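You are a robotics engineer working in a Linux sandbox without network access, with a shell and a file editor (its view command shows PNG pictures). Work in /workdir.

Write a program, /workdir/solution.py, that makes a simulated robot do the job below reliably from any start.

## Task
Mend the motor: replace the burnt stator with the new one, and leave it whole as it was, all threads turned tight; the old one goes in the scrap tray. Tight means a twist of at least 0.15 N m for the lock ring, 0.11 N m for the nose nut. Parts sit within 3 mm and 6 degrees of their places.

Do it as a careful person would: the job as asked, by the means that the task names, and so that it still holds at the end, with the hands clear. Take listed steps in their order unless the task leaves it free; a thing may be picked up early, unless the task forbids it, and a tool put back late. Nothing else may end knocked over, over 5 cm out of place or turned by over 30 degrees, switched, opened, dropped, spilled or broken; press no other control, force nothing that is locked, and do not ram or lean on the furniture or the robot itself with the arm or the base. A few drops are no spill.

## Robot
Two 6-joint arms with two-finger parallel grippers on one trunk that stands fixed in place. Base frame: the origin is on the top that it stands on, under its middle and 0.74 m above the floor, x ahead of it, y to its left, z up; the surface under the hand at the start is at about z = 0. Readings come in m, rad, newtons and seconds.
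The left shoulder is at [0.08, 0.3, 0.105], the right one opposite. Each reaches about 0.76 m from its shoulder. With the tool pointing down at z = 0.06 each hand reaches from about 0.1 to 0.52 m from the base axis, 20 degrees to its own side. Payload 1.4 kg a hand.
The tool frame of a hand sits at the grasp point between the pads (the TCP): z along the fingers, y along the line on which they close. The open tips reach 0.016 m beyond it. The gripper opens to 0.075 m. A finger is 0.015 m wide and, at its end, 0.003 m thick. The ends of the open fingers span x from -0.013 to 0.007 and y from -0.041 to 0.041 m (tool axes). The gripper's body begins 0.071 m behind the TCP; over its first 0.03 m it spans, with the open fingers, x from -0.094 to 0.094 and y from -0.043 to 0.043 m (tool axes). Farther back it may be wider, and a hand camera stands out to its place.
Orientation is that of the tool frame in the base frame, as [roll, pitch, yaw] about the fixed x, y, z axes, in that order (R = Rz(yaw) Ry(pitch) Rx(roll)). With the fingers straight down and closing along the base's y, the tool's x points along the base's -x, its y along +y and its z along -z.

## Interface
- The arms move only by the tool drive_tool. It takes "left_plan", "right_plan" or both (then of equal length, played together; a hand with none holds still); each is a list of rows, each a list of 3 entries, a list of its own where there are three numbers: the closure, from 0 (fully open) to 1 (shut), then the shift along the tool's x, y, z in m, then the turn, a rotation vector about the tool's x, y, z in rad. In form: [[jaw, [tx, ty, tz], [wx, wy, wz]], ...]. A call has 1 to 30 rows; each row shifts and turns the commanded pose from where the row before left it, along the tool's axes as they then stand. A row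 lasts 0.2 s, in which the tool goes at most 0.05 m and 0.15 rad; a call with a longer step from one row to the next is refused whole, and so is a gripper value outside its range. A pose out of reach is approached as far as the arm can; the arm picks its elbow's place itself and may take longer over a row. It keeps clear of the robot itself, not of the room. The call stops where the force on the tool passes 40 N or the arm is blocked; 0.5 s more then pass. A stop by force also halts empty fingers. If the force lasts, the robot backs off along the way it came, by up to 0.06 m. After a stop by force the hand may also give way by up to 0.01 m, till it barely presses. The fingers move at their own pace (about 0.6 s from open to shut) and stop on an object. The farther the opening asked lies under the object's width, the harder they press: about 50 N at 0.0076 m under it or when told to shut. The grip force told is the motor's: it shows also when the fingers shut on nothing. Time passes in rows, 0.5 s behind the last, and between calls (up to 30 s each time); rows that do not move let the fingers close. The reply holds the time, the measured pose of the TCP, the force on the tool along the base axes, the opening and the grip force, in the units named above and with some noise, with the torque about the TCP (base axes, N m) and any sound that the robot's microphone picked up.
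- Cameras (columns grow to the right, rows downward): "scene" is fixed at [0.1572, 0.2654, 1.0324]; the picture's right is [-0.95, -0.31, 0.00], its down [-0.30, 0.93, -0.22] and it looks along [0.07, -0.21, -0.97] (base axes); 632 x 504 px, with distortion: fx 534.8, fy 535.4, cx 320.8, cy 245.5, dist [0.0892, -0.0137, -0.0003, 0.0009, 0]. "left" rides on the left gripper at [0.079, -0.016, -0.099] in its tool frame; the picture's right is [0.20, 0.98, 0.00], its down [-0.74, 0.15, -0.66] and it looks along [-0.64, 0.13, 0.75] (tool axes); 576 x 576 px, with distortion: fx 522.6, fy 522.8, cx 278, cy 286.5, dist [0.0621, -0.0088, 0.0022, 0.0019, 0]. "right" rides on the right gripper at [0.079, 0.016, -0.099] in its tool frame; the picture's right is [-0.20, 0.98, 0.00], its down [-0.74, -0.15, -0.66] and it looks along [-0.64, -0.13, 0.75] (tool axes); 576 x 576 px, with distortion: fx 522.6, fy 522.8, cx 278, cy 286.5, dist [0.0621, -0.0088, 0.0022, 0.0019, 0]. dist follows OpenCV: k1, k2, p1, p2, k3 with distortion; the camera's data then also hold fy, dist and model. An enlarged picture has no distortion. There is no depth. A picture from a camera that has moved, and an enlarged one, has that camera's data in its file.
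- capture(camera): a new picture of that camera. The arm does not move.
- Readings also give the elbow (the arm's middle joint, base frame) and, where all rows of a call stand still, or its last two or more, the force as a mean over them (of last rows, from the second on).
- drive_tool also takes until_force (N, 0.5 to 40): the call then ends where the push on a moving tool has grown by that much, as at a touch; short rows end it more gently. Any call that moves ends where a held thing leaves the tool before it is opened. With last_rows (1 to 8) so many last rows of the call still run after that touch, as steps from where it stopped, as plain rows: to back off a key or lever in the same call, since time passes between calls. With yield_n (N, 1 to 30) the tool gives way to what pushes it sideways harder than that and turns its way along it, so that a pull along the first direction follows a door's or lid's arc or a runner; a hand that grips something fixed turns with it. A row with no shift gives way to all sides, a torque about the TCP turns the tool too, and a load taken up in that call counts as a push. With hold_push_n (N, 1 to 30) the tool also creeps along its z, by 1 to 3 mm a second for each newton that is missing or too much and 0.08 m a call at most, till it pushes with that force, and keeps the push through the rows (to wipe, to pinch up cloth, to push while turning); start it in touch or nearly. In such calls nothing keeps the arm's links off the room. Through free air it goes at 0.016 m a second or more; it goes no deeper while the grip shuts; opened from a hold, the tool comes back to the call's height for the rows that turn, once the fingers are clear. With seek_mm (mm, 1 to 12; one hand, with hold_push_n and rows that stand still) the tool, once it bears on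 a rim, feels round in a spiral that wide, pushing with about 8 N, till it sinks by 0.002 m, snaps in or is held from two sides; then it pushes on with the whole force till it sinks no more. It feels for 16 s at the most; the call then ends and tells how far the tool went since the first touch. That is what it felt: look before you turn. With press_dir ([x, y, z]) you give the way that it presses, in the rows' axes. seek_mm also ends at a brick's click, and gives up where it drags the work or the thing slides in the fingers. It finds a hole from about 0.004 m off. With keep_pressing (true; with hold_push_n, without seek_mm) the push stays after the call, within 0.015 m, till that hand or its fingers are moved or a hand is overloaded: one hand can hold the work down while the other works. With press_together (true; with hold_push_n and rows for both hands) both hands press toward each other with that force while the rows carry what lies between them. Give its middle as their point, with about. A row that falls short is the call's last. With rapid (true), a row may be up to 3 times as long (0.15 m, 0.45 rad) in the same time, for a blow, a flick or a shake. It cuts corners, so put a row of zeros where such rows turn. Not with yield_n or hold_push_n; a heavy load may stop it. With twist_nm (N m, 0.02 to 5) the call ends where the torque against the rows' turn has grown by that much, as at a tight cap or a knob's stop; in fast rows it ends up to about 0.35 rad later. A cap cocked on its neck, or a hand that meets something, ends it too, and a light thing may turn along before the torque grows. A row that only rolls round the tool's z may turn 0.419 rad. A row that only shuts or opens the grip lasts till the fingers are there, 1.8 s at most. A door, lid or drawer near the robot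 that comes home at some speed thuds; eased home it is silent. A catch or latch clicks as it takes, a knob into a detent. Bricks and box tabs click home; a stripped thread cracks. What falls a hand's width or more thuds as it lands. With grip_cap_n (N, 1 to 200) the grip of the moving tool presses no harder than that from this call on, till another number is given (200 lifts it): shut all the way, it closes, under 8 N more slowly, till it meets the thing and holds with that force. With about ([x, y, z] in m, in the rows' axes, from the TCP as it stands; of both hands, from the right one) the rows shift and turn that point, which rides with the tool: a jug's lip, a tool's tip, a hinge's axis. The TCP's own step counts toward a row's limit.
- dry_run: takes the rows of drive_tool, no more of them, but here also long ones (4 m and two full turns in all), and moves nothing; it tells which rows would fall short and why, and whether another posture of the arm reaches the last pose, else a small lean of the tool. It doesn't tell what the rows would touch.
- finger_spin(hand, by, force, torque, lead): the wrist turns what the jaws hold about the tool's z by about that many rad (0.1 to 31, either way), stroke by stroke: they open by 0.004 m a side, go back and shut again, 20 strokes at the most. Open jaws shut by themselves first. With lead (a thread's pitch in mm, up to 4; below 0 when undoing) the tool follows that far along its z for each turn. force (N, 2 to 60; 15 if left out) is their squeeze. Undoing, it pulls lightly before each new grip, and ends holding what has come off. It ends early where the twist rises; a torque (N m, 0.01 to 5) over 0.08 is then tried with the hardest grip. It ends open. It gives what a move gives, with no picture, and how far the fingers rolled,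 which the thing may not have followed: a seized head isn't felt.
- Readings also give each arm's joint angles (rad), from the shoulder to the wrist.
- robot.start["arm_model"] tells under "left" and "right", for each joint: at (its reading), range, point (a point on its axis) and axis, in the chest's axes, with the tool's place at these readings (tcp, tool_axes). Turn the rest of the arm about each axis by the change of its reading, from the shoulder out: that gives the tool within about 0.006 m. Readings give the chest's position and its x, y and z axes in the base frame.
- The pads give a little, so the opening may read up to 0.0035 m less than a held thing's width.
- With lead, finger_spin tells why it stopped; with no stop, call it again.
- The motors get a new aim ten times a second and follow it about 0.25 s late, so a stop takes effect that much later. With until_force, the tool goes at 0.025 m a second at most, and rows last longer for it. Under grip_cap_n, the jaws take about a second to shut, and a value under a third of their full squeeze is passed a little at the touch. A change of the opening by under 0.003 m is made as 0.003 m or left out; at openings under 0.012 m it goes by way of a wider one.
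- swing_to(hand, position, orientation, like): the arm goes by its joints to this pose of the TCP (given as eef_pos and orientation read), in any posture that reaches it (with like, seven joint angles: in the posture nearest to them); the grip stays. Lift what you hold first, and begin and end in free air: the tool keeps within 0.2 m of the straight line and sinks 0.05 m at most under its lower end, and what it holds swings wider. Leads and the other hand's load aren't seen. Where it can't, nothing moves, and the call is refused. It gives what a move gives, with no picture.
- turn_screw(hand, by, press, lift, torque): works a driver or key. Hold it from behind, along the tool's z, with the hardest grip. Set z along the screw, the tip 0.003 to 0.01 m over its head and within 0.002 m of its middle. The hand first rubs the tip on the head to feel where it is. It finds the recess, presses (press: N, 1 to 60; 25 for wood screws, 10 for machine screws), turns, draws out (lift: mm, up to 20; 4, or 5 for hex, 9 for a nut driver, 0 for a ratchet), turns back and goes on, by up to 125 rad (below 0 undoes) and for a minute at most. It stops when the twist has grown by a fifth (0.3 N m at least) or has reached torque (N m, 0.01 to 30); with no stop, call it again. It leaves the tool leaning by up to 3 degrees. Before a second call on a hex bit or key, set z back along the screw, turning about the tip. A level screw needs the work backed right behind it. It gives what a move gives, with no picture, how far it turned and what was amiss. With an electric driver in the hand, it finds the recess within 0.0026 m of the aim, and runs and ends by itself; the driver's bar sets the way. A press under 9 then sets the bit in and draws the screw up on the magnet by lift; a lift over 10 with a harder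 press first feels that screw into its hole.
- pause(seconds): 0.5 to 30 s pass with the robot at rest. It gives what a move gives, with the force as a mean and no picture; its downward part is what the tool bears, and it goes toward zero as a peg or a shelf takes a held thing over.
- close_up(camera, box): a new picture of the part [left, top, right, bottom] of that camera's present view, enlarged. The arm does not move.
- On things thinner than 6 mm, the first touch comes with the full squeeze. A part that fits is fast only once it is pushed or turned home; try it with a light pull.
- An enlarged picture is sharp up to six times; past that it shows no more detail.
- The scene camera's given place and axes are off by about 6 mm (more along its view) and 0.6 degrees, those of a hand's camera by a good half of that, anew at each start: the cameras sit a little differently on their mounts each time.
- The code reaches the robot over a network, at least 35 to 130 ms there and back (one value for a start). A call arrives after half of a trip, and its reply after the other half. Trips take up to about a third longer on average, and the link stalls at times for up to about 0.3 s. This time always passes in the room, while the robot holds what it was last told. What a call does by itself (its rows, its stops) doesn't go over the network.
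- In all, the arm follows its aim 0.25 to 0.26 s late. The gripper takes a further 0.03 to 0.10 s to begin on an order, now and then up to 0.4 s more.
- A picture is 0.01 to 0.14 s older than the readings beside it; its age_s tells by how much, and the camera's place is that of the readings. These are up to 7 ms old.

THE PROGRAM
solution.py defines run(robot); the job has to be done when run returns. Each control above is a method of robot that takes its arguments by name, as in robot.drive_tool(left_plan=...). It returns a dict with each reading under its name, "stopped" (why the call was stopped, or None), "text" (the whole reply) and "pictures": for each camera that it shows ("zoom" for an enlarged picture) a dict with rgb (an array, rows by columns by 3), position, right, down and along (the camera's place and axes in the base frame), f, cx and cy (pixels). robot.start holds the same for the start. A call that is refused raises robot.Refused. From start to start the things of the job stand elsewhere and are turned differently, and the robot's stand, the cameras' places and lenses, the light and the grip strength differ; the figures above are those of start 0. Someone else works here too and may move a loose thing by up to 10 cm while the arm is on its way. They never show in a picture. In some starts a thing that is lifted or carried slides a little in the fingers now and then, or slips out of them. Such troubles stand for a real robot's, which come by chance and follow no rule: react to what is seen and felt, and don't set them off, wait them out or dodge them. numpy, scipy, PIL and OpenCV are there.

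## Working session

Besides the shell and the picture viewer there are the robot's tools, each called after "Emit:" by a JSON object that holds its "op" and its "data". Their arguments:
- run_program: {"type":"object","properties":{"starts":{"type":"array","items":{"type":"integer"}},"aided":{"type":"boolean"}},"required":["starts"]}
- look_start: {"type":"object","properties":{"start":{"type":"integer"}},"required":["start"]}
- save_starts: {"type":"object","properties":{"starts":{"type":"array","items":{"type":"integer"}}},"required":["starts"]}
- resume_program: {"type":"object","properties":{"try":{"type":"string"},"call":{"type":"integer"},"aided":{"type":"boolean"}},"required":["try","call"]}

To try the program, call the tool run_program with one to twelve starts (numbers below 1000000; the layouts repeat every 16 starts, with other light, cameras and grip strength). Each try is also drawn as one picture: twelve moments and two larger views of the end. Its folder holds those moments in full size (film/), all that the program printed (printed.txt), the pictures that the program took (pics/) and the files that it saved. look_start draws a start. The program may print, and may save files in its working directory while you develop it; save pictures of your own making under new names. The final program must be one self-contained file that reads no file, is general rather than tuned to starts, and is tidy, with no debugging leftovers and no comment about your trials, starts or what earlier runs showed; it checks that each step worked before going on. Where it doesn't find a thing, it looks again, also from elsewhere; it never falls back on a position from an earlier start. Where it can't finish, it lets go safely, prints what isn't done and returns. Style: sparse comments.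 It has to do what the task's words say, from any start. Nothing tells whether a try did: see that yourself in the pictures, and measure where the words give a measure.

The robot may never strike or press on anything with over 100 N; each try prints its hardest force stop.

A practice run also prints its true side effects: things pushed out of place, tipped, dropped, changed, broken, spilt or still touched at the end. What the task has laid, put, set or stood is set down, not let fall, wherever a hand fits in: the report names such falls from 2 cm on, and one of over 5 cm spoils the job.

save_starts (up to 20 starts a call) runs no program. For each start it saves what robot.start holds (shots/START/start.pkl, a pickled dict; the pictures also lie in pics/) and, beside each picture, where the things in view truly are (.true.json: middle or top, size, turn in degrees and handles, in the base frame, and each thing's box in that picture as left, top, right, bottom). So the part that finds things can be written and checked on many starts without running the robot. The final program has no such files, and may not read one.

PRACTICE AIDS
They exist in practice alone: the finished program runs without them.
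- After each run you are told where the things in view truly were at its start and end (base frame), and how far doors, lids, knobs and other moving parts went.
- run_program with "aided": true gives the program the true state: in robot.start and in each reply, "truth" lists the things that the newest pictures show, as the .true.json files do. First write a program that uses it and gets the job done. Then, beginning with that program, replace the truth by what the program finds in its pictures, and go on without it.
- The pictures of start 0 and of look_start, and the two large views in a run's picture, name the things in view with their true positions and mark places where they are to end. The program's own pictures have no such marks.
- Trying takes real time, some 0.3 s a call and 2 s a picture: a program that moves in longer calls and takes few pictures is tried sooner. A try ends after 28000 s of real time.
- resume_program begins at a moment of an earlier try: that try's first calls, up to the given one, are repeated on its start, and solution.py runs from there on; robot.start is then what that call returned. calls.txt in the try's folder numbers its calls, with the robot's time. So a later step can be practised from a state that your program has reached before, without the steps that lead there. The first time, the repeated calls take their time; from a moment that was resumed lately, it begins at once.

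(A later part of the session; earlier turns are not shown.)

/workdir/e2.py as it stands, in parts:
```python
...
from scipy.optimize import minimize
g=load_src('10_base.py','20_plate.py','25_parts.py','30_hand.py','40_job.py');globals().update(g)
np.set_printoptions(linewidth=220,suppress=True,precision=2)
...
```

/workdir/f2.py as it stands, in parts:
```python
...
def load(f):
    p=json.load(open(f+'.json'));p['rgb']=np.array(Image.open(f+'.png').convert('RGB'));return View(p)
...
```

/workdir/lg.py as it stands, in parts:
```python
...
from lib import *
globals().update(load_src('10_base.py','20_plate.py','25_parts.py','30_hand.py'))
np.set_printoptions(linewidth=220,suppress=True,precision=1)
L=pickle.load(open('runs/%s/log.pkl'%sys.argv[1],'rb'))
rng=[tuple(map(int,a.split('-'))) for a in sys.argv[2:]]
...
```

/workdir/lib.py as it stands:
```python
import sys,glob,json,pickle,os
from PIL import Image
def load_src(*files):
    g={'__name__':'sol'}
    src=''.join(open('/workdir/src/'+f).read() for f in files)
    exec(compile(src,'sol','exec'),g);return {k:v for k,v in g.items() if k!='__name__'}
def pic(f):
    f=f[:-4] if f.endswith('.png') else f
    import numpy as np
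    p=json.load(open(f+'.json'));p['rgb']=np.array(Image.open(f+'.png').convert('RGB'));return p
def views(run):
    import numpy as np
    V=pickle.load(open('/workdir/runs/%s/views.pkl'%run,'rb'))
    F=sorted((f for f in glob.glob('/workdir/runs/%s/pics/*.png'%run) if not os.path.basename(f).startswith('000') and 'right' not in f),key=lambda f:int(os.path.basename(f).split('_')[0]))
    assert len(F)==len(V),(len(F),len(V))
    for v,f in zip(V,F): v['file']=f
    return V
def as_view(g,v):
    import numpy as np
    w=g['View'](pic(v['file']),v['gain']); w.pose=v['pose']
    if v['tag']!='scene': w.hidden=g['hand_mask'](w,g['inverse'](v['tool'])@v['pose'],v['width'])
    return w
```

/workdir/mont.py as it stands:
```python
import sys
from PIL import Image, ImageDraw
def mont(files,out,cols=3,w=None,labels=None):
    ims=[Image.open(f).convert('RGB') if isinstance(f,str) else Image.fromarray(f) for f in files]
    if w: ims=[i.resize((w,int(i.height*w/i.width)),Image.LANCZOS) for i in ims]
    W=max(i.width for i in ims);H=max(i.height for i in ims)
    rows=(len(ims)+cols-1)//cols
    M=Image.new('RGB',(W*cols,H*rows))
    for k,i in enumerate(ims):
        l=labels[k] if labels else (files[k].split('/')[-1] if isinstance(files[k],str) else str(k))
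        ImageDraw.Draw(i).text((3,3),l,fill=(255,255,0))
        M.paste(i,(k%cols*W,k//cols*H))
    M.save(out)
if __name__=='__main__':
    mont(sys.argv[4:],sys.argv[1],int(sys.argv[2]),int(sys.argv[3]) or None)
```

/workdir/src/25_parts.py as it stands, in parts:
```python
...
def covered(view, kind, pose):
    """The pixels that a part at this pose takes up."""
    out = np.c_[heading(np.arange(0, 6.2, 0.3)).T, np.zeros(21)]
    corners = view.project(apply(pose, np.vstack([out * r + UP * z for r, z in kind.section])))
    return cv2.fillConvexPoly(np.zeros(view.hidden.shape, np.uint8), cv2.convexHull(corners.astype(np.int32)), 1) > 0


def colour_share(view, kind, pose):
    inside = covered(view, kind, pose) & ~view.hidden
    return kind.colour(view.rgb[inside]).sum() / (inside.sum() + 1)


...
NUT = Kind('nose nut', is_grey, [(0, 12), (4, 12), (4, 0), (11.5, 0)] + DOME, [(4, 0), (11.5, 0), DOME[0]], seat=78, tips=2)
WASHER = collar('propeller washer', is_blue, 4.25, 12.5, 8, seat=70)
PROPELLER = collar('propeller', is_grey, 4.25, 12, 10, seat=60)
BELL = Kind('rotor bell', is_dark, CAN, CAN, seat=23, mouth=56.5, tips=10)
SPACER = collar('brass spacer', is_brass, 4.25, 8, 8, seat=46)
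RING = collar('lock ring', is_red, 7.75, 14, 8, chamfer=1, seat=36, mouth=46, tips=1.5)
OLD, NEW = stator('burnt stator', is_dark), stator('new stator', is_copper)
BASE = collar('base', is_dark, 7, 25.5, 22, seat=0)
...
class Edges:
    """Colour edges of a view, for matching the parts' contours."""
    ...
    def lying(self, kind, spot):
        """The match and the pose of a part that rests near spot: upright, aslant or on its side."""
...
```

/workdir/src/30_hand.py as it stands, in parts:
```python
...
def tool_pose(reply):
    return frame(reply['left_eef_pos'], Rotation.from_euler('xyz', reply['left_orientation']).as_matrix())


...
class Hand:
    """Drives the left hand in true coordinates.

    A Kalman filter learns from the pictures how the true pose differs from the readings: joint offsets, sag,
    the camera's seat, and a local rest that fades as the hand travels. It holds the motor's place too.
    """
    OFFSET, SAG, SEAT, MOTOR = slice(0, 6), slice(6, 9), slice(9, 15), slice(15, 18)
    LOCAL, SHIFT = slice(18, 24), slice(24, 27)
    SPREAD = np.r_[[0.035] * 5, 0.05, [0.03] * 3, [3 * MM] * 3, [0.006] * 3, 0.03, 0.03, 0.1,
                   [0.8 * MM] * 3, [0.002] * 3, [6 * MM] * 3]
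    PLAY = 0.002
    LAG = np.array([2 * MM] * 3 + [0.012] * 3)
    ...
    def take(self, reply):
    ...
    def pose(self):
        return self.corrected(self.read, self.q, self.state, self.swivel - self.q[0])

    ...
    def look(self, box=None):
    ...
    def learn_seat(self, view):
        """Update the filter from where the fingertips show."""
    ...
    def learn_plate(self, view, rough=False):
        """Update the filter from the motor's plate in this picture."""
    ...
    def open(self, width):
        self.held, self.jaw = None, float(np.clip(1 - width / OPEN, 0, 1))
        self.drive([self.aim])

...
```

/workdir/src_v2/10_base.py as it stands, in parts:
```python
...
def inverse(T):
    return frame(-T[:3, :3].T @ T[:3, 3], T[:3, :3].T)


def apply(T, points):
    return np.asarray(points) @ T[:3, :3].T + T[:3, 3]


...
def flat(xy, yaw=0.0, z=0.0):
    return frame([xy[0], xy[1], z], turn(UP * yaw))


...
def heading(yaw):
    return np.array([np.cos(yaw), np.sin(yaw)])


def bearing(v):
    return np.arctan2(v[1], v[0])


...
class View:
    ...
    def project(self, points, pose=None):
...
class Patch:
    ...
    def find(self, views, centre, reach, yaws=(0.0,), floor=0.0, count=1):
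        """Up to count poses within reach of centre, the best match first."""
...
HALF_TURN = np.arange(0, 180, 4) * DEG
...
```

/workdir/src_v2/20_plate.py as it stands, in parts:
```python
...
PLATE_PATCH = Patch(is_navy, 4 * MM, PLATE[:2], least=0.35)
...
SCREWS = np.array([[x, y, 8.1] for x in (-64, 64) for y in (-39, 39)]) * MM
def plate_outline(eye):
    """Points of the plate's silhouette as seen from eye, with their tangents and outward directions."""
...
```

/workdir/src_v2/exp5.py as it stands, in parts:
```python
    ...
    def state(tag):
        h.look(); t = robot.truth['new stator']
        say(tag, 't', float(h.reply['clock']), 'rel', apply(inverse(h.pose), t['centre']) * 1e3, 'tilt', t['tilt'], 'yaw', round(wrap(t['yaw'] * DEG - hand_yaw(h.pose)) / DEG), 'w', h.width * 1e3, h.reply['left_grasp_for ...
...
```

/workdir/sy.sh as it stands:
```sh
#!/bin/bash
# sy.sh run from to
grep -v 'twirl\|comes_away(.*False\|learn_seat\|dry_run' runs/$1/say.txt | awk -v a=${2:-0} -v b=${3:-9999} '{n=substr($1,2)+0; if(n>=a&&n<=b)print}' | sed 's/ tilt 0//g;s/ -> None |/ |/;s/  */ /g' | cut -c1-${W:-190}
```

```bash
cd /workdir && python3 lg.py 021_start8 135-143; ./sy.sh 021_start22 0 60; grep -c 'plate False' runs/021_*/say.txt; cat > e3.py <<'E'
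from lib import *
import numpy as np
from mont import mont
g=load_src('10_base.py','20_plate.py','25_parts.py','30_hand.py','40_job.py');globals().update(g)
np.set_printoptions(linewidth=220,suppress=True,precision=1)
K={k.name:k for k in (NUT,WASHER,PROPELLER,BELL,SPACER,RING,OLD,NEW)}
ims=[]
for run,n in (('021_start0',184),('021_start1',148),('021_start8',156)):
    v=[v for v in views(run) if v['n']==n][0];kind=K[v['name']];w=as_view(g,v)
    t=v['truth'][kind.name]['centre'][:2];sp=kind.patch.find([w],t,0.02)
    m,p=Edges(w).lying(kind,sp[0]);print(m,p[:3,3]*1e3,colour_share(w,kind,p))
    print([covered(w,k,flat(v['motor'][:2,3],0,k.seat)).mean().round(2) for k in (BASE,BELL,PROPELLER)])
E
python3 e3.py
```

```text
135 201.4 drive 3 d [ 0.   1.4 28.9] read [326.9 106.4 113.7] lag [ 2.1 -0.8  0.5 -0.3 -0.3 -0.5] F [-2.7  1.9 -3.3] w23.5
139 204.9 drive 10 d [-59.6 120.2 -85.2] read [266.6 223.6  40. ] lag [  2.8   2.2 -11.   -0.1   0.1  -0.4] F [ 2.9 -1.5  8. ] w23.3
140 206.0 drive 3 d [  0.  -0. -14.] read [266.9 223.5  38.4] lag [  2.5   2.3 -23.4   0.3   0.4  -0.6] F [ 1.9 -0.4 18.6] w23.1
#0 t0 survey()
#22 t13 plate True [ 0.9 0.8 0.4 0.4 0.1 -0.8] [240.2 179. 46.1]
#25 t16 plate False [0. 0. 0. 0. 0. 0.] [240.2 179. 46.1]
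#28 t20 plate True [-4.4 -1.3 6.9 -0.6 -1.8 -2.4] [258.9 168.1 44.1]
#31 t23 plate True [ 1.2 -3.1 -0.3 0.4 -0.1 5.2] [260.9 162.5 49. ]
#31 t23 search(stator [290. 33.8])
#34 t29 sight(stator . [290. 33.8] 0.12) -> T[279.9 39.5 3.1] yaw 0 {[0.269, 0.049] z0.0 yaw 134.0 n34}
#34 t29 take_off(nut)
#38 t33 level_on_shaft(nut .) -> 0.076 {[0.255, 0.17] z0.078 yaw -135.0 n38}
#38 t33 unscrew(nut)
#40 t36 plate False [0. 0. 0. 0. 0. 0.] [260.6 160.7 47.6]
#42 t38 shut(nut T[260.6 160.7 78. ] yaw -146 200) | tcp[-5.8 3.9 96.3] r-1.95 l0.00 w22.4 foot[-3.8 5.8 78.2] hold[ 2.8 0. 18.1] 0.2 tw0.02 
#48 t51 plate False [0. 0. 0. 0. 0. 0.] [260.6 160.7 47.6]
#50 t53 shut(nut T[260.6 160.7 78.8] yaw -146 200) | tcp[-5.3 4.5 97.6] r-1.95 l0.00 w22.4 foot[-4. 5.9 78.9] hold[ 2. 0. 18.7] 0.2 tw0.01 
#56 t66 plate False [0. 0. 0. 0. 0. 0.] [260.6 160.7 47.6]
#58 t68 shut(nut T[260.6 160.7 79.5] yaw -146 200) | tcp[-5.5 4.2 98.8] r-1.95 l0.00 w22.1 foot[-3.9 5.9 79.7] hold[ 2.4 0. 19. ] 0.3 tw-0.06 
runs/021_start0/say.txt:1
runs/021_start1/say.txt:2
runs/021_start22/say.txt:13
runs/021_start23/say.txt:1
runs/021_start30/say.txt:2
runs/021_start8/say.txt:0
0.73291105 [313.2 418.3  -2.5] 0.8223764395691864
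[np.float64(0.0), np.float64(1.0), np.float64(0.0)]
0.86096257 [360.  302.8  -1. ] 0.715085694892245
[np.float64(0.0), np.float64(0.0), np.float64(0.0)]
0.90930694 [350.9 239.3  -1.9] 0.7726447448053259
[np.float64(0.0), np.float64(0.0), np.float64(0.0)]
```

```bash
cd /workdir && python3 - <<'E'
from lib import *
from mont import mont
A={v['n']:v for v in views('021_start8')};B={v['n']:v for v in views('021_start22')}
print({k:(t['centre'],t['n']) for k,t in A[141]['truth'].items()})
mont([A[136]['file'],A[137]['file'],A[141]['file']]+[B[i]['file'] for i in (22,25,28,31,40)],'tmp/m.png',4,440)
E
```

```text
{'new stator': ([0.188, 0.022, 0.007], 141), 'rotor bell': ([0.325, 0.099, 0.041], 141), 'long propeller': ([0.265, 0.22, 0.018], 141), 'propeller washer': ([0.265, 0.22, 0.028], 141), 'nose nut': ([0.236, 0.164, 0.013], 141), 'burnt stator': ([0.325, 0.099, 0.029], 141), 'scrap tray': ([0.219, -0.12, 0.013], 141), 'leaflet': ([0.579, -0.121, 0.133], 141), 'brass spacer': ([0.325, 0.099, 0.05], 21), 'lock ring': ([0.325, 0.099, 0.04], 140)}
```

View /workdir/tmp/m.png

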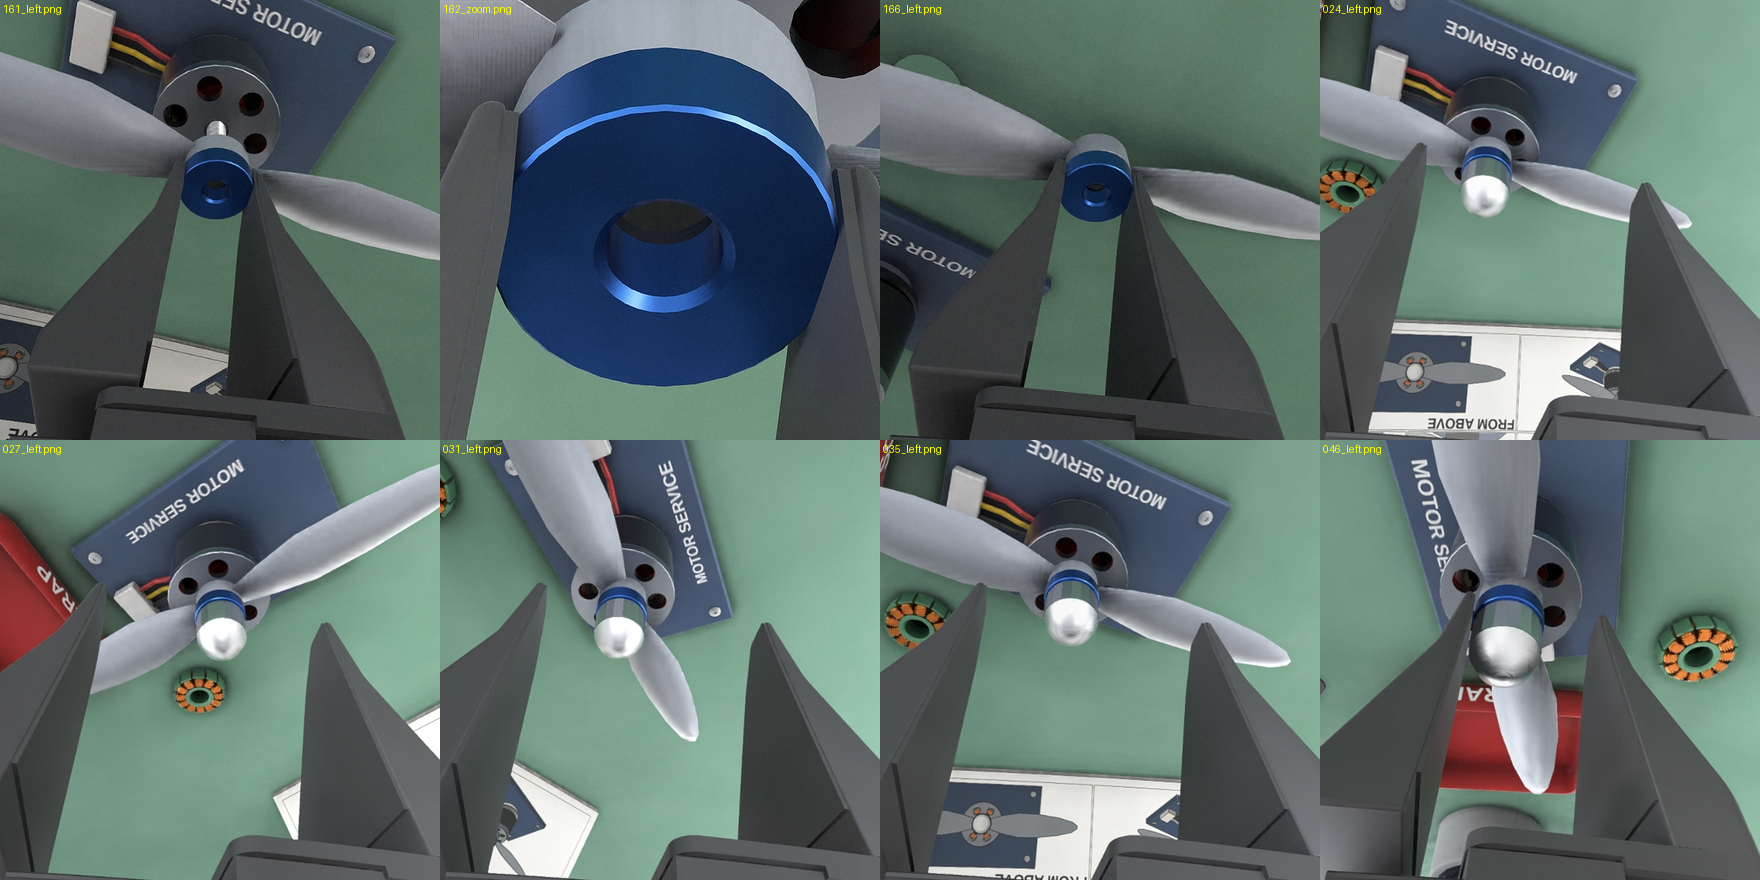

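```bash
cd /workdir && cat > rp.py <<'E'
from lib import *
import numpy as np
from mont import mont
g=load_src('10_base.py','20_plate.py','25_parts.py','30_hand.py','40_job.py');globals().update(g)
np.set_printoptions(linewidth=220,suppress=True,precision=1)
K={k.name:k for k in (NUT,WASHER,PROPELLER,BELL,SPACER,RING,OLD,NEW)}
class Fake:
    def __init__(s,run):
        s.L=pickle.load(open('runs/%s/log.pkl'%run,'rb'));s.V={v['n']:v for v in views(run)}
        s.start=dict(s.L[0][3]);s.start['pictures']={'left':pic('runs/%s/pics/000_left'%run)};s.n=0
    def capture(s,camera): return {'pictures':{camera:pic(s.V[s.n]['file'])}}
    def close_up(s,camera,box): return {'pictures':{'zoom':pic(s.V[s.n]['file'])}}
    def play(s,hand,upto=10**6):
        for n,name,kw,r in s.L[1:]:
            if n>upto:return
            s.n=n
            if 'left_eef_pos' in r: hand.take(r)
            if n in s.V and s.V[n]['tag']!='scene' and not s.V[n]['tag'].startswith('zoom'): yield n,s.V[n]['tag']
def overlay(hand,w):
    im=np.clip(w.rgb,0,255).astype(np.uint8);M=hand.motor
    P=np.vstack([plate_outline(apply(inverse(M),w.pose[:3,3]))[0],SCREWS,[[0,0,.103],[0,0,.088]]])
    for p in w.project(apply(M,P)):
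        if abs(p).max()<2000: cv2.circle(im,tuple(p.round().astype(int)),2,(255,255,0),-1)
    return im
if __name__=='__main__':
    F=Fake(sys.argv[1]);h=Hand(F);seated=False;ims=[];vs=[];found=False
    for n,tag in F.play(h,int(sys.argv[2])):
        if tag=='sweep':
            w=h.look();vs.append(w);seated=seated or h.learn_seat(w);continue
        if not found:
            p=PLATE_PATCH.find(vs,h.chain.base+0.33*heading(-0.4),0.25,HALF_TURN,count=2)[0];h.state[h.MOTOR]=*p[:2,3],bearing(p[:2,0]);found=True
        w=h.look();ok=h.learn_plate(w,tag=='watch');print(n,tag,ok,h.state[h.MOTOR]*[1e3,1e3,57.3],'off',h.state[:6]*57.3,'sag',h.state[6:9]*57.3,'seat',h.state[9:15]*([1e3]*3+[57.3]*3));ims.append(overlay(h,w))
    mont(ims,'tmp/m.png',3,576)
E
python3 rp.py 021_start22 40
```

```text
22 watch True [240.2 179.   46.1] off [ 0.3  0.1  0.1  0.1  0.2 -0.5] sag [ 0. -0.  0.] seat [-7.3 -1.6  8.7 -1.6 -0.   2.7]
25 watch False [240.2 179.   46.1] off [ 0.3  0.1  0.1  0.1  0.2 -0.5] sag [ 0. -0.  0.] seat [-7.3 -1.6  8.7 -1.6 -0.   2.7]
28 watch True [258.9 168.1  44.1] off [ 0.1 -0.  -0.7 -0.7  0.7 -3.1] sag [ 0.  -0.1  0. ] seat [-8.4 -2.1  8.2 -1.8  0.5  2.6]
31 watch True [260.9 162.5  49. ] off [-4.8  0.  -0.5 -0.9  1.  -2.9] sag [ 0.5 -0.1 -0.1] seat [-8.8 -1.7  7.7 -1.6  0.8  2.7]
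34 watch False [260.9 162.5  49. ] off [-4.8  0.  -0.5 -0.9  1.  -2.9] sag [ 0.5 -0.1 -0.1] seat [-8.8 -1.7  7.7 -1.6  0.8  2.7]
37 inspect True [260.6 160.7  47.6] off [-5.6  0.  -0.3 -0.9  1.  -5. ] sag [ 0.5 -0.1 -0.1] seat [-8.6 -1.4  7.7 -1.5  0.7  2.8]
40 grasp False [260.6 160.7  47.6] off [-5.6  0.  -0.3 -0.9  1.  -5. ] sag [ 0.5 -0.1 -0.1] seat [-8.6 -1.4  7.7 -1.5  0.7  2.8]
```

View /workdir/tmp/m.png

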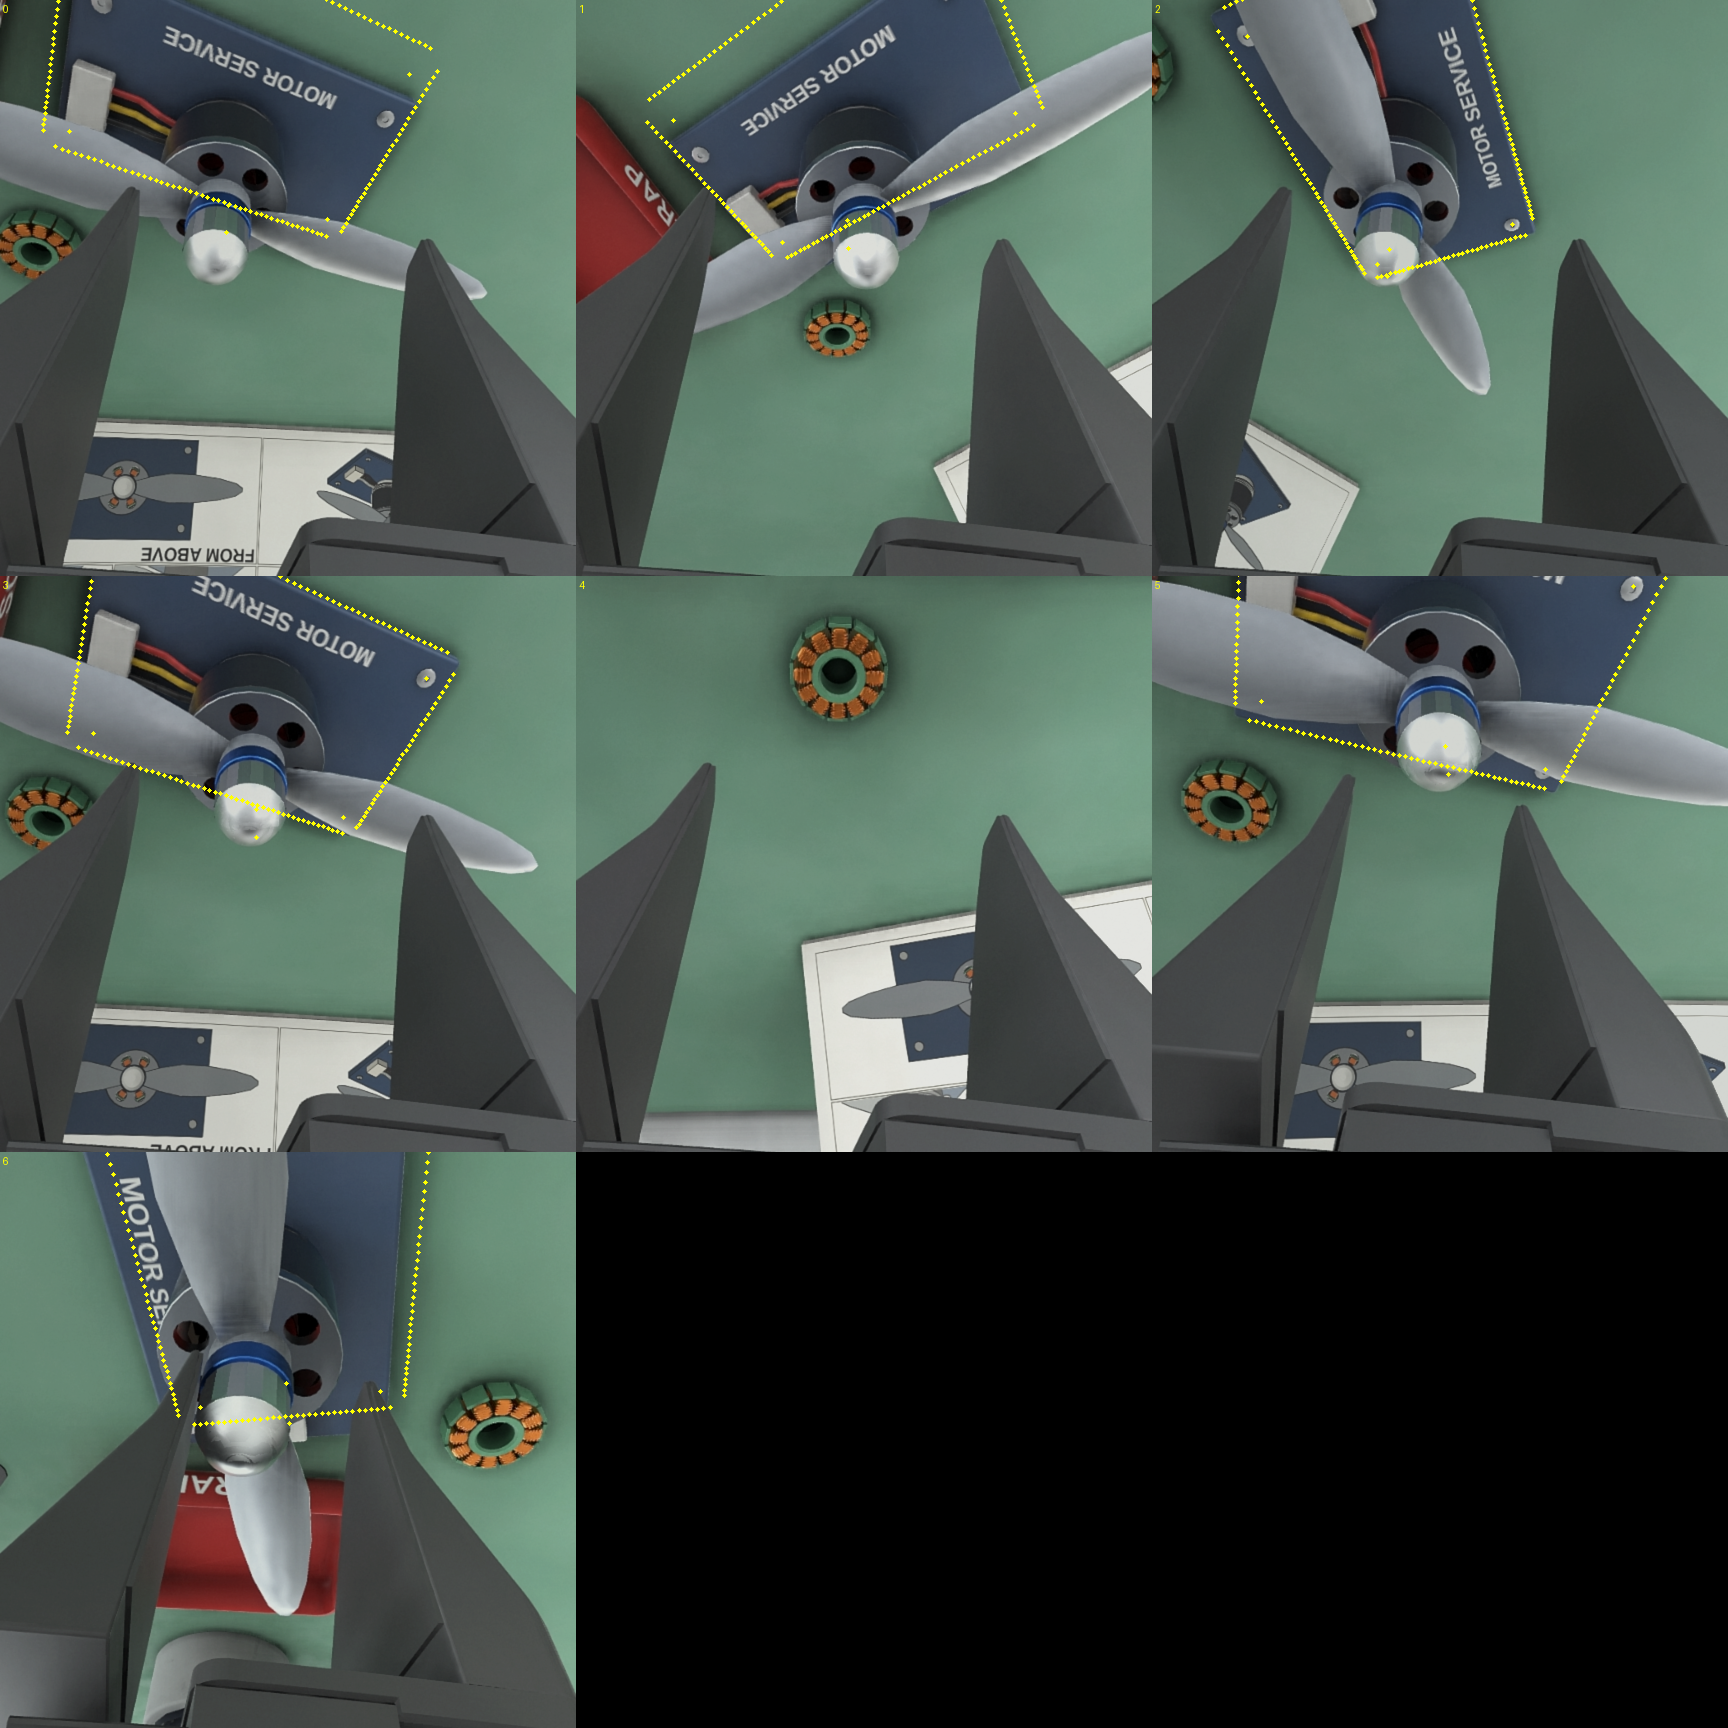

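```bash
cd /workdir && wc -l src/*.py && cat src/10_base.py src/20_plate.py
```

```text
  310 src/10_base.py
  121 src/20_plate.py
  214 src/25_parts.py
  290 src/30_hand.py
  638 src/40_job.py
  159 src/dev_tail.py
   57 src/exp1.py
   29 src/exp2.py
   28 src/exp3.py
   52 src/exp4.py
   36 src/exp5.py
   24 src/exp6.py
   64 src/exp7.py
    7 src/exp8.py
   19 src/exp9.py
   89 src/expb.py
 2137 total
"""Mend the motor: strip the shaft, swap the stator, rebuild the stack and tighten both threads."""
import cv2
import numpy as np
from scipy import ndimage
from scipy.optimize import least_squares
from scipy.spatial.transform import Rotation

MM = 1e-3
DEG = np.pi / 180
X, Y, UP = np.eye(3)
DOWN = np.diag([-1.0, 1.0, -1.0])


class Mishap(Exception):
    """A step went wrong and may be tried again."""


class Trouble(Exception):
    """The job cannot go on."""


# ---------------------------------------------------------------- geometry

def norm(v, axis=None):
    return np.linalg.norm(v, axis=axis)


def first(pair):
    return pair[0]


def turn(w):
    return cv2.Rodrigues(np.array(w, float))[0]


def rotvec(R):
    return Rotation.from_matrix(R).as_rotvec()


def wrap(angle, period=2 * np.pi):
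    return (angle + period / 2) % period - period / 2


def frame(p=(0, 0, 0), R=np.eye(3)):
    T = np.eye(4)
    T[:3, :3], T[:3, 3] = R, p
    return T


def inverse(T):
    return frame(-T[:3, :3].T @ T[:3, 3], T[:3, :3].T)


def apply(T, points):
    return np.asarray(points) @ T[:3, :3].T + T[:3, 3]


def nudged(T, d):
    """T shifted by d[:3] and turned about its own origin by d[3:], both along the outer axes."""
    return frame(T[:3, 3] + d[:3], turn(d[3:]) @ T[:3, :3])


def shifted(T, d):
    return frame(T[:3, 3] + d, T[:3, :3])


def gap(A, B):
    """The nudge that takes B to A."""
    return np.r_[A[:3, 3] - B[:3, 3], rotvec(A[:3, :3] @ B[:3, :3].T)]


def flat(xy, yaw=0.0, z=0.0):
    return frame([xy[0], xy[1], z], turn(UP * yaw))


def hand_down(xy, z, yaw, lean=0.0):
    """Tool pose with the fingers down; the camera looks out along yaw, and lean tips the fingers that way."""
    return frame([xy[0], xy[1], z], turn(UP * yaw) @ turn(Y * -lean) @ DOWN)


def hand_yaw(T):
    return np.arctan2(T[1, 1], T[0, 1]) - np.pi / 2


def heading(yaw):
    return np.array([np.cos(yaw), np.sin(yaw)])


def bearing(v):
    return np.arctan2(v[1], v[0])


def beyond(points, half, radius=0.0):
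    """Distance of points outside a rounded rectangle about the origin, below zero inside it."""
    d = abs(points[..., :2]) - half
    return norm(np.maximum(d, 0), -1) + np.minimum(d.max(-1), 0) - radius


def jacobian(f, x, step=1e-5):
    y = f(x)
    return np.array([(f(x + step * e) - y) / step for e in np.eye(len(x))]).T


class Chain:
    """Kinematics of the left arm."""
    JOINTS = [0, 1, 3, 4, 5, 6]

    def __init__(self, start):
        model = start['arm_model']['left']
        chest = np.array(start['chest position'])
        self.at, self.range, points, axes = (np.array(model[k])[self.JOINTS] for k in ('at', 'range', 'point', 'axis'))
        self.points = points + chest
        self.axes = axes / norm(axes, 1)[:, None]
        self.tool = frame(model['tcp'] + chest, turn(rotvec(np.array(model['tool_axes']).T)))
        self.base = self.points[0, :2]

    def forward(self, q):
        """Tool pose, and a point on and the direction of each joint's axis."""
        R, t, points, axes = np.eye(3), np.zeros(3), [], []
        for point, axis, angle in zip(self.points, self.axes, q - self.at):
            points.append(R @ point + t)
            axes.append(R @ axis)
            R = R @ turn(axis * angle)
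            t = points[-1] - R @ point
        return frame(t, R) @ self.tool, np.array(points), np.array(axes)

    def solve(self, T):
        q = self.at.copy()
        az = bearing(T[:2, 3] - self.base)
        q[0] = az * self.axes[0, 2]
        q[5] = wrap(hand_yaw(T) - az) * self.axes[5, 2]
        for _ in range(30):
            now, points, axes = self.forward(q)
            error = gap(T, now)
            if abs(error).max() < 1e-4:
                return q
            J = np.vstack([np.cross(axes, now[:3, 3] - points).T, axes.T])
            step = np.linalg.solve(J.T @ J + 1e-5 * np.eye(6), J.T @ error)
            q += step * min(1, 0.4 / abs(step).max())
        return None

    def margin(self, T):
        """How far the tightest joint is from its end at this pose; below zero it is out of reach."""
        q = self.solve(T)
        return -1.0 if q is None else min((q - self.range[:, 0]).min(), (self.range[:, 1] - q).min())


# ---------------------------------------------------------------- pictures

class View:
    """A picture with its camera, its colours balanced on the green mat."""
    MAT = np.array([102, 136, 116], np.float32)

    def __init__(self, picture, gain=None):
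        rgb = picture['rgb'].astype(np.float32)
        mat = rgb[::4, ::4][is_mat(rgb[::4, ::4])]
        if len(mat) > (50 if gain is None else 2500):
            gain = self.MAT / np.percentile(mat, 60, axis=0).astype(np.float32)
        self.gain = np.ones(3, np.float32) if gain is None else gain
        self.rgb = rgb * self.gain
        self.size = np.array(self.rgb.shape[1::-1])
        self.f = np.array([picture['f'], picture.get('fy', picture['f'])])
        self.c = np.array([picture['cx'], picture['cy']])
        self.k = np.array(picture.get('dist', np.zeros(5)), float)
        axes = np.array([picture['right'], picture['down'], picture['along']], float).T
        self.pose = self.given = frame(picture['position'], turn(rotvec(axes)))
        self.hidden = np.zeros(self.rgb.shape[:2], bool)

    def project(self, points, pose=None):
        pose = self.pose if pose is None else pose
        local = (points - pose[:3, 3]) @ pose[:3, :3]
        depth = np.maximum(local[..., 2], 1e-3)
        x, y = local[..., 0] / depth, local[..., 1] / depth
        r, k = np.minimum(x * x + y * y, 2.0), self.k
        g = 1 + r * (k[0] + r * (k[1] + r * k[4]))
        return np.stack([x * g + 2 * k[2] * x * y + k[3] * (r + 2 * x * x),
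                         y * g + 2 * k[3] * x * y + k[2] * (r + 2 * y * y)], -1) * self.f + self.c

    def rays(self, pixels):
        K = np.array([[self.f[0], 0, self.c[0]], [0, self.f[1], self.c[1]], [0, 0, 1]])
        pixels = np.array(pixels, float)
        xy = cv2.undistortPoints(pixels.reshape(-1, 1, 2), K, self.k).reshape(pixels.shape)
        return np.concatenate([xy, np.ones_like(xy[..., :1])], -1) @ self.pose[:3, :3].T

    def on_level(self, pixels, z):
        rays, eye = self.rays(pixels), self.pose[:3, 3]
        return eye + rays * ((z - eye[2]) / np.minimum(rays[..., 2:], -1e-3))

    def inside(self, pixels, border=0):
        return ((pixels >= border) & (pixels <= self.size - 1 - border)).all(-1)

    def sample(self, pixels, image=None):
        """Interpolated values at the pixels, NaN outside the picture."""
        image = self.rgb if image is None else image
        at = [pixels[..., 1], pixels[..., 0]]
        if image.ndim == 2:
            return ndimage.map_coordinates(image.astype(np.float32), at, order=1, cval=np.nan)
        return np.stack([ndimage.map_coordinates(image[..., i], at, order=1, cval=np.nan) for i in range(3)], -1)


def tints(rgb):
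    """Red against green, green against blue, and brightness."""
    r, g, b = (rgb[..., i] + 4 for i in range(3))
    return (r - g) / (r + g), (g - b) / (g + b), (r + g + b) / 3


def is_mat(rgb):
    rg, gb, _ = tints(rgb)
    return (rg < -0.07) & (gb > 0.025)


def is_navy(rgb):
    rg, gb, _ = tints(rgb)
    return (gb < -0.055) & (gb > -0.2) & (rg < -0.04)


def is_copper(rgb):
    rg, gb, level = tints(rgb)
    return (rg > 0.14) & (gb > 0.15) & (level > 45)


def is_brass(rgb):
    rg, gb, _ = tints(rgb)
    return (rg > -0.03) & (rg < 0.2) & (gb > 0.28)


def is_red(rgb):
    rg, gb, _ = tints(rgb)
    return (rg > 0.3) & (gb < 0.15)


def is_blue(rgb):
    return tints(rgb)[1] < -0.2


def is_grey(rgb):
    rg, gb, level = tints(rgb)
    return (abs(rg) < 0.05) & (abs(gb) < 0.055) & (level > 85)


def is_dark(rgb):
    rg, gb, level = tints(rgb)
    return (rg < 0.12) & (gb > -0.08) & (level < 70)


def paper_or_mat(rgb):
    rg, gb, level = tints(rgb)
    return 1.0 * ((abs(rg) < 0.04) & (gb > 0) & (level > 130)) - is_mat(rgb)


def normals_in_picture(view, points, tangents, outward, pose=None):
    at = view.project(points, pose)
    along = view.project(points + tangents * 1e-4, pose) - at
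    across = along[:, ::-1] * [1, -1] / np.maximum(norm(along, 1), 1e-9)[:, None]
    side = ((view.project(points + outward * 1e-4, pose) - at) * across).sum(1)
    return at, across * np.where(side < 0, -1, 1)[:, None]



# ---------------------------------------------------------------- things as patches of colour on the table

CELL = 2 * MM


def cells(reach):
    steps = np.arange(-round(reach / CELL), round(reach / CELL) + 1) * CELL
    return np.stack(np.meshgrid(steps, steps, 0, indexing='ij'), -1)[:, :, 0]


def laid_flat(views, colour, points):
    """For a grid of points: the share of the views that show the colour there, and whether any shows the place."""
    hits, seen = np.zeros((2, *points.shape[:2]), np.float32)
    for view in views:
        pixels = np.clip(view.project(points), -9, 9999).astype(np.float32)
        hits += cv2.remap(np.float32(colour(view.rgb) * ~view.hidden), pixels, None, cv2.INTER_LINEAR)
        seen += cv2.remap(np.float32(~view.hidden), pixels, None, cv2.INTER_LINEAR)
    return hits / np.maximum(seen, 1), np.minimum(seen, 1)


class Patch:
    """A rounded rectangle of one colour at some height, with other colours round it."""

    def __init__(self, colour, level, half, radius=0.0, blur=0.0, least=0.3, open_back=False):
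        self.colour, self.level, self.least = colour, level, least
        self.half, self.radius, self.blur, self.open_back = np.array(half, float), radius, blur, open_back
        self.span = norm(self.half) + radius + blur + 12 * MM

    def find(self, views, centre, reach, yaws=(0.0,), floor=0.0, count=1):
        """Up to count poses within reach of centre, the best match first."""
        grid = cells(reach + self.span) + np.r_[centre, floor + self.level]
        hits, seen = laid_flat(views, self.colour, grid)
        scores = []
        for yaw in yaws:
            local = cells(self.span) @ turn(UP * yaw)
            out = beyond(local, self.half, self.radius)
            around = (out > self.blur) & (out < self.blur + 12 * MM) & ~(self.open_back & (local[..., 1] > self.half[1]))
            inner, outer = ([cv2.filter2D(image, -1, np.float32(zone / zone.sum())) for image in (hits, seen)]
                            for zone in (out < 0, around))
            scores.append(inner[0] / np.maximum(inner[1], 0.6) - outer[0] / np.maximum(outer[1], 0.3))
        best = np.max(scores, 0) * (norm(grid[..., :2] - centre, 2) <= reach)
        found = []
        while len(found) < count and best.max() > self.least:
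            at = np.unravel_index(best.argmax(), best.shape)
            found.append(flat(grid[at], yaws[np.argmax([score[at] for score in scores])], floor))
            best[norm(grid - grid[at], 2) < self.span] = 0
        return found


HALF_TURN = np.arange(0, 180, 4) * DEG
LEAFLET = Patch(paper_or_mat, 0.0, (0.21, 0.012), least=0.9, open_back=True)

# ---------------------------------------------------------------- the motor's plate

PLATE = np.array([75, 50, 7]) * MM
PLATE_PATCH = Patch(is_navy, 4 * MM, PLATE[:2], least=0.35)
BEVEL = 1.5 * MM
SCREWS = np.array([[x, y, 8.1] for x in (-64, 64) for y in (-39, 39)]) * MM


def plate_outline(eye):
    """Points of the plate's silhouette as seen from eye, with their tangents and outward directions."""
    rows = []
    for axis, count in ((0, 33), (1, 49)):
        tangent = np.eye(3)[1 - axis]
        for out in np.eye(3)[axis] * [[1], [-1]]:
            half = PLATE[axis] - BEVEL
            edge = out * half + UP * (BEVEL if eye @ out > half else PLATE[2] - BEVEL)
            normal = np.cross(tangent, edge - eye)
            normal *= np.sign(normal @ out) / norm(normal)
            for s in np.linspace(-1, 1, count) * (PLATE[1 - axis] - 6 * MM):
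                rows.append((edge + normal * BEVEL + tangent * s, tangent, normal))
    return np.array(rows).transpose(1, 0, 2)


def plate_edges(view, camera, reach):
    """Navy-to-mat crossings within reach pixels of the expected outline: model points, pixels, normals."""
    eye = camera[:3, 3]
    points, tangents, outward = plate_outline(eye)
    sight = points + (eye - points) * np.linspace(0, 0.12 / eye[2], 13)[:, None, None]
    free = norm(sight[..., :2], 2).min(0) > 22 * MM
    points, tangents, outward = points[free], tangents[free], outward[free]
    at, across = normals_in_picture(view, points, tangents, outward, camera)
    steps = np.arange(-reach - 5, reach + 5.01, 0.5)
    rgb = view.sample(at[:, None] + across[:, None] * steps[:, None])
    navy, mat, level = is_navy(rgb), is_mat(rgb), rgb[..., 1] - rgb[..., 2]
    hits = []
    for i in range(len(points)):
        rising = np.flatnonzero((level[i, 9:-11] < 0) & (level[i, 10:-10] >= 0)) + 9
        rising = [j for j in rising if navy[i, j - 9:j - 4].mean() > 0.7 and mat[i, j + 6:j + 11].mean() > 0.7]
        if rising:
            j = min(rising, key=lambda j: abs(steps[j]))
            low, high = level[i, j - 8:j - 4].mean(), level[i, j + 5:j + 9].mean()
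            s = steps[j + 5] - 0.25 - 0.5 * np.sum((level[i, j - 4:j + 5] - low) / (high - low))
            if np.isfinite(s):
                hits.append(np.r_[points[i], at[i] + across[i] * s, across[i]])
    return np.array(hits).reshape(-1, 7)


def plate_screws(view, camera, reach):
    """Bright screw heads on navy near their expected places: model points and pixels."""
    hits = []
    for screw, at in zip(SCREWS, view.project(SCREWS, camera)):
        radius = 4 * MM * view.f[0] / norm(screw - camera[:3, 3])
        half = int(radius + reach + 4)
        if not view.inside(at, half + 1):
            continue
        x, y = at.astype(int) - half
        patch = view.rgb[y:y + 2 * half, x:x + 2 * half]
        red = patch[..., 0] - np.percentile(patch[..., 0], 30)
        labels, count = ndimage.label(ndimage.binary_fill_holes(red > 0.4 * red.max()))
        for blob in (labels == i + 1 for i in range(count)):
            around = ndimage.binary_dilation(blob, iterations=4) & ~ndimage.binary_dilation(blob, iterations=2)
            whole = blob[1:-1, 1:-1].sum() == blob.sum()
            if whole and 0.4 < blob.sum() / (np.pi * radius ** 2) < 1.3 and is_navy(patch[around]).mean() > 0.95:
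                weight = np.clip(red / (0.6 * red[blob].mean()), 0, 1) * ndimage.binary_dilation(blob)
                weight[ndimage.binary_erosion(blob)] = 1
                hits.append(np.r_[screw, np.array(ndimage.center_of_mass(weight))[::-1] + [x, y]])
                break
    return np.array(hits).reshape(-1, 5)


def fit_plate(view, camera, covariance, start, reaches):
    """Refine the camera's pose over the plate. Gives the nudge and its covariance, or None."""
    whiten = np.linalg.inv(np.linalg.cholesky(covariance))
    d = start
    for reach in reaches:
        edges, screws = (find(view, nudged(camera, d), reach) for find in (plate_edges, plate_screws))
        if len(edges) < 12:
            return None

        def misses(d):
            pose = nudged(camera, d)
            return np.r_[((view.project(edges[:, :3], pose) - edges[:, 3:5]) * edges[:, 5:]).sum(1),
                         2 * (view.project(screws[:, :3], pose) - screws[:, 3:]).ravel()]

        for scale in (reach / 2, reach / 4, reach / 8, reach / 8):
            miss, J = misses(d), jacobian(misses, d)
            weight = 1 / (1 + (miss / scale) ** 2) / 0.6 ** 2
            information = (J.T * weight) @ J + whiten.T @ whiten
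            d = d - np.linalg.solve(information, (J.T * weight) @ miss + whiten.T @ whiten @ d)
    if np.mean(abs(misses(d)) < 0.7) < 0.75:
        return None
    return d, np.linalg.inv(information)


# ---------------------------------------------------------------- the fingers in the hand's camera

def tip_marks(width):
    return np.array([[5 * MM, -width / 2 - 1.8 * MM, 15.5 * MM], [5 * MM, width / 2 + 1.55 * MM, 15.5 * MM]])


def find_tip(view, near):
    """Middle of the last 150 square pixels of a finger against bare mat, or None."""
    x, y = near.astype(int) - [35, 40]
    patch = view.rgb[y:y + 80, x:x + 70]
    green = patch[..., 1] - patch[..., 0]
    mat, finger = np.median(green[:8]), np.percentile(green[-10:], 10)
    if mat - finger < 10:
        return None
    cover = np.clip((mat - green) / (mat - finger), 0, 1)
    labels, count = ndimage.label(cover > 0.5)
    shape = labels == np.bincount(labels[-1], minlength=count + 1)[1:].argmax() + 1
    rest = ~ndimage.binary_dilation(shape, iterations=3)
    if shape[0].any() or not 600 < shape.sum() < 2600 or is_mat(patch[rest]).mean() < 0.98:
        return None
    cover *= ndimage.binary_dilation(shape, iterations=2)
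    cover[ndimage.binary_erosion(shape, iterations=2)] = 1
    rows = cover.sum(1)
    share = np.clip((150 - np.cumsum(rows) + rows) / np.maximum(rows, 1e-6), 0, 1)
    return np.array(ndimage.center_of_mass(cover * share[:, None]))[::-1] + [x, y]
```

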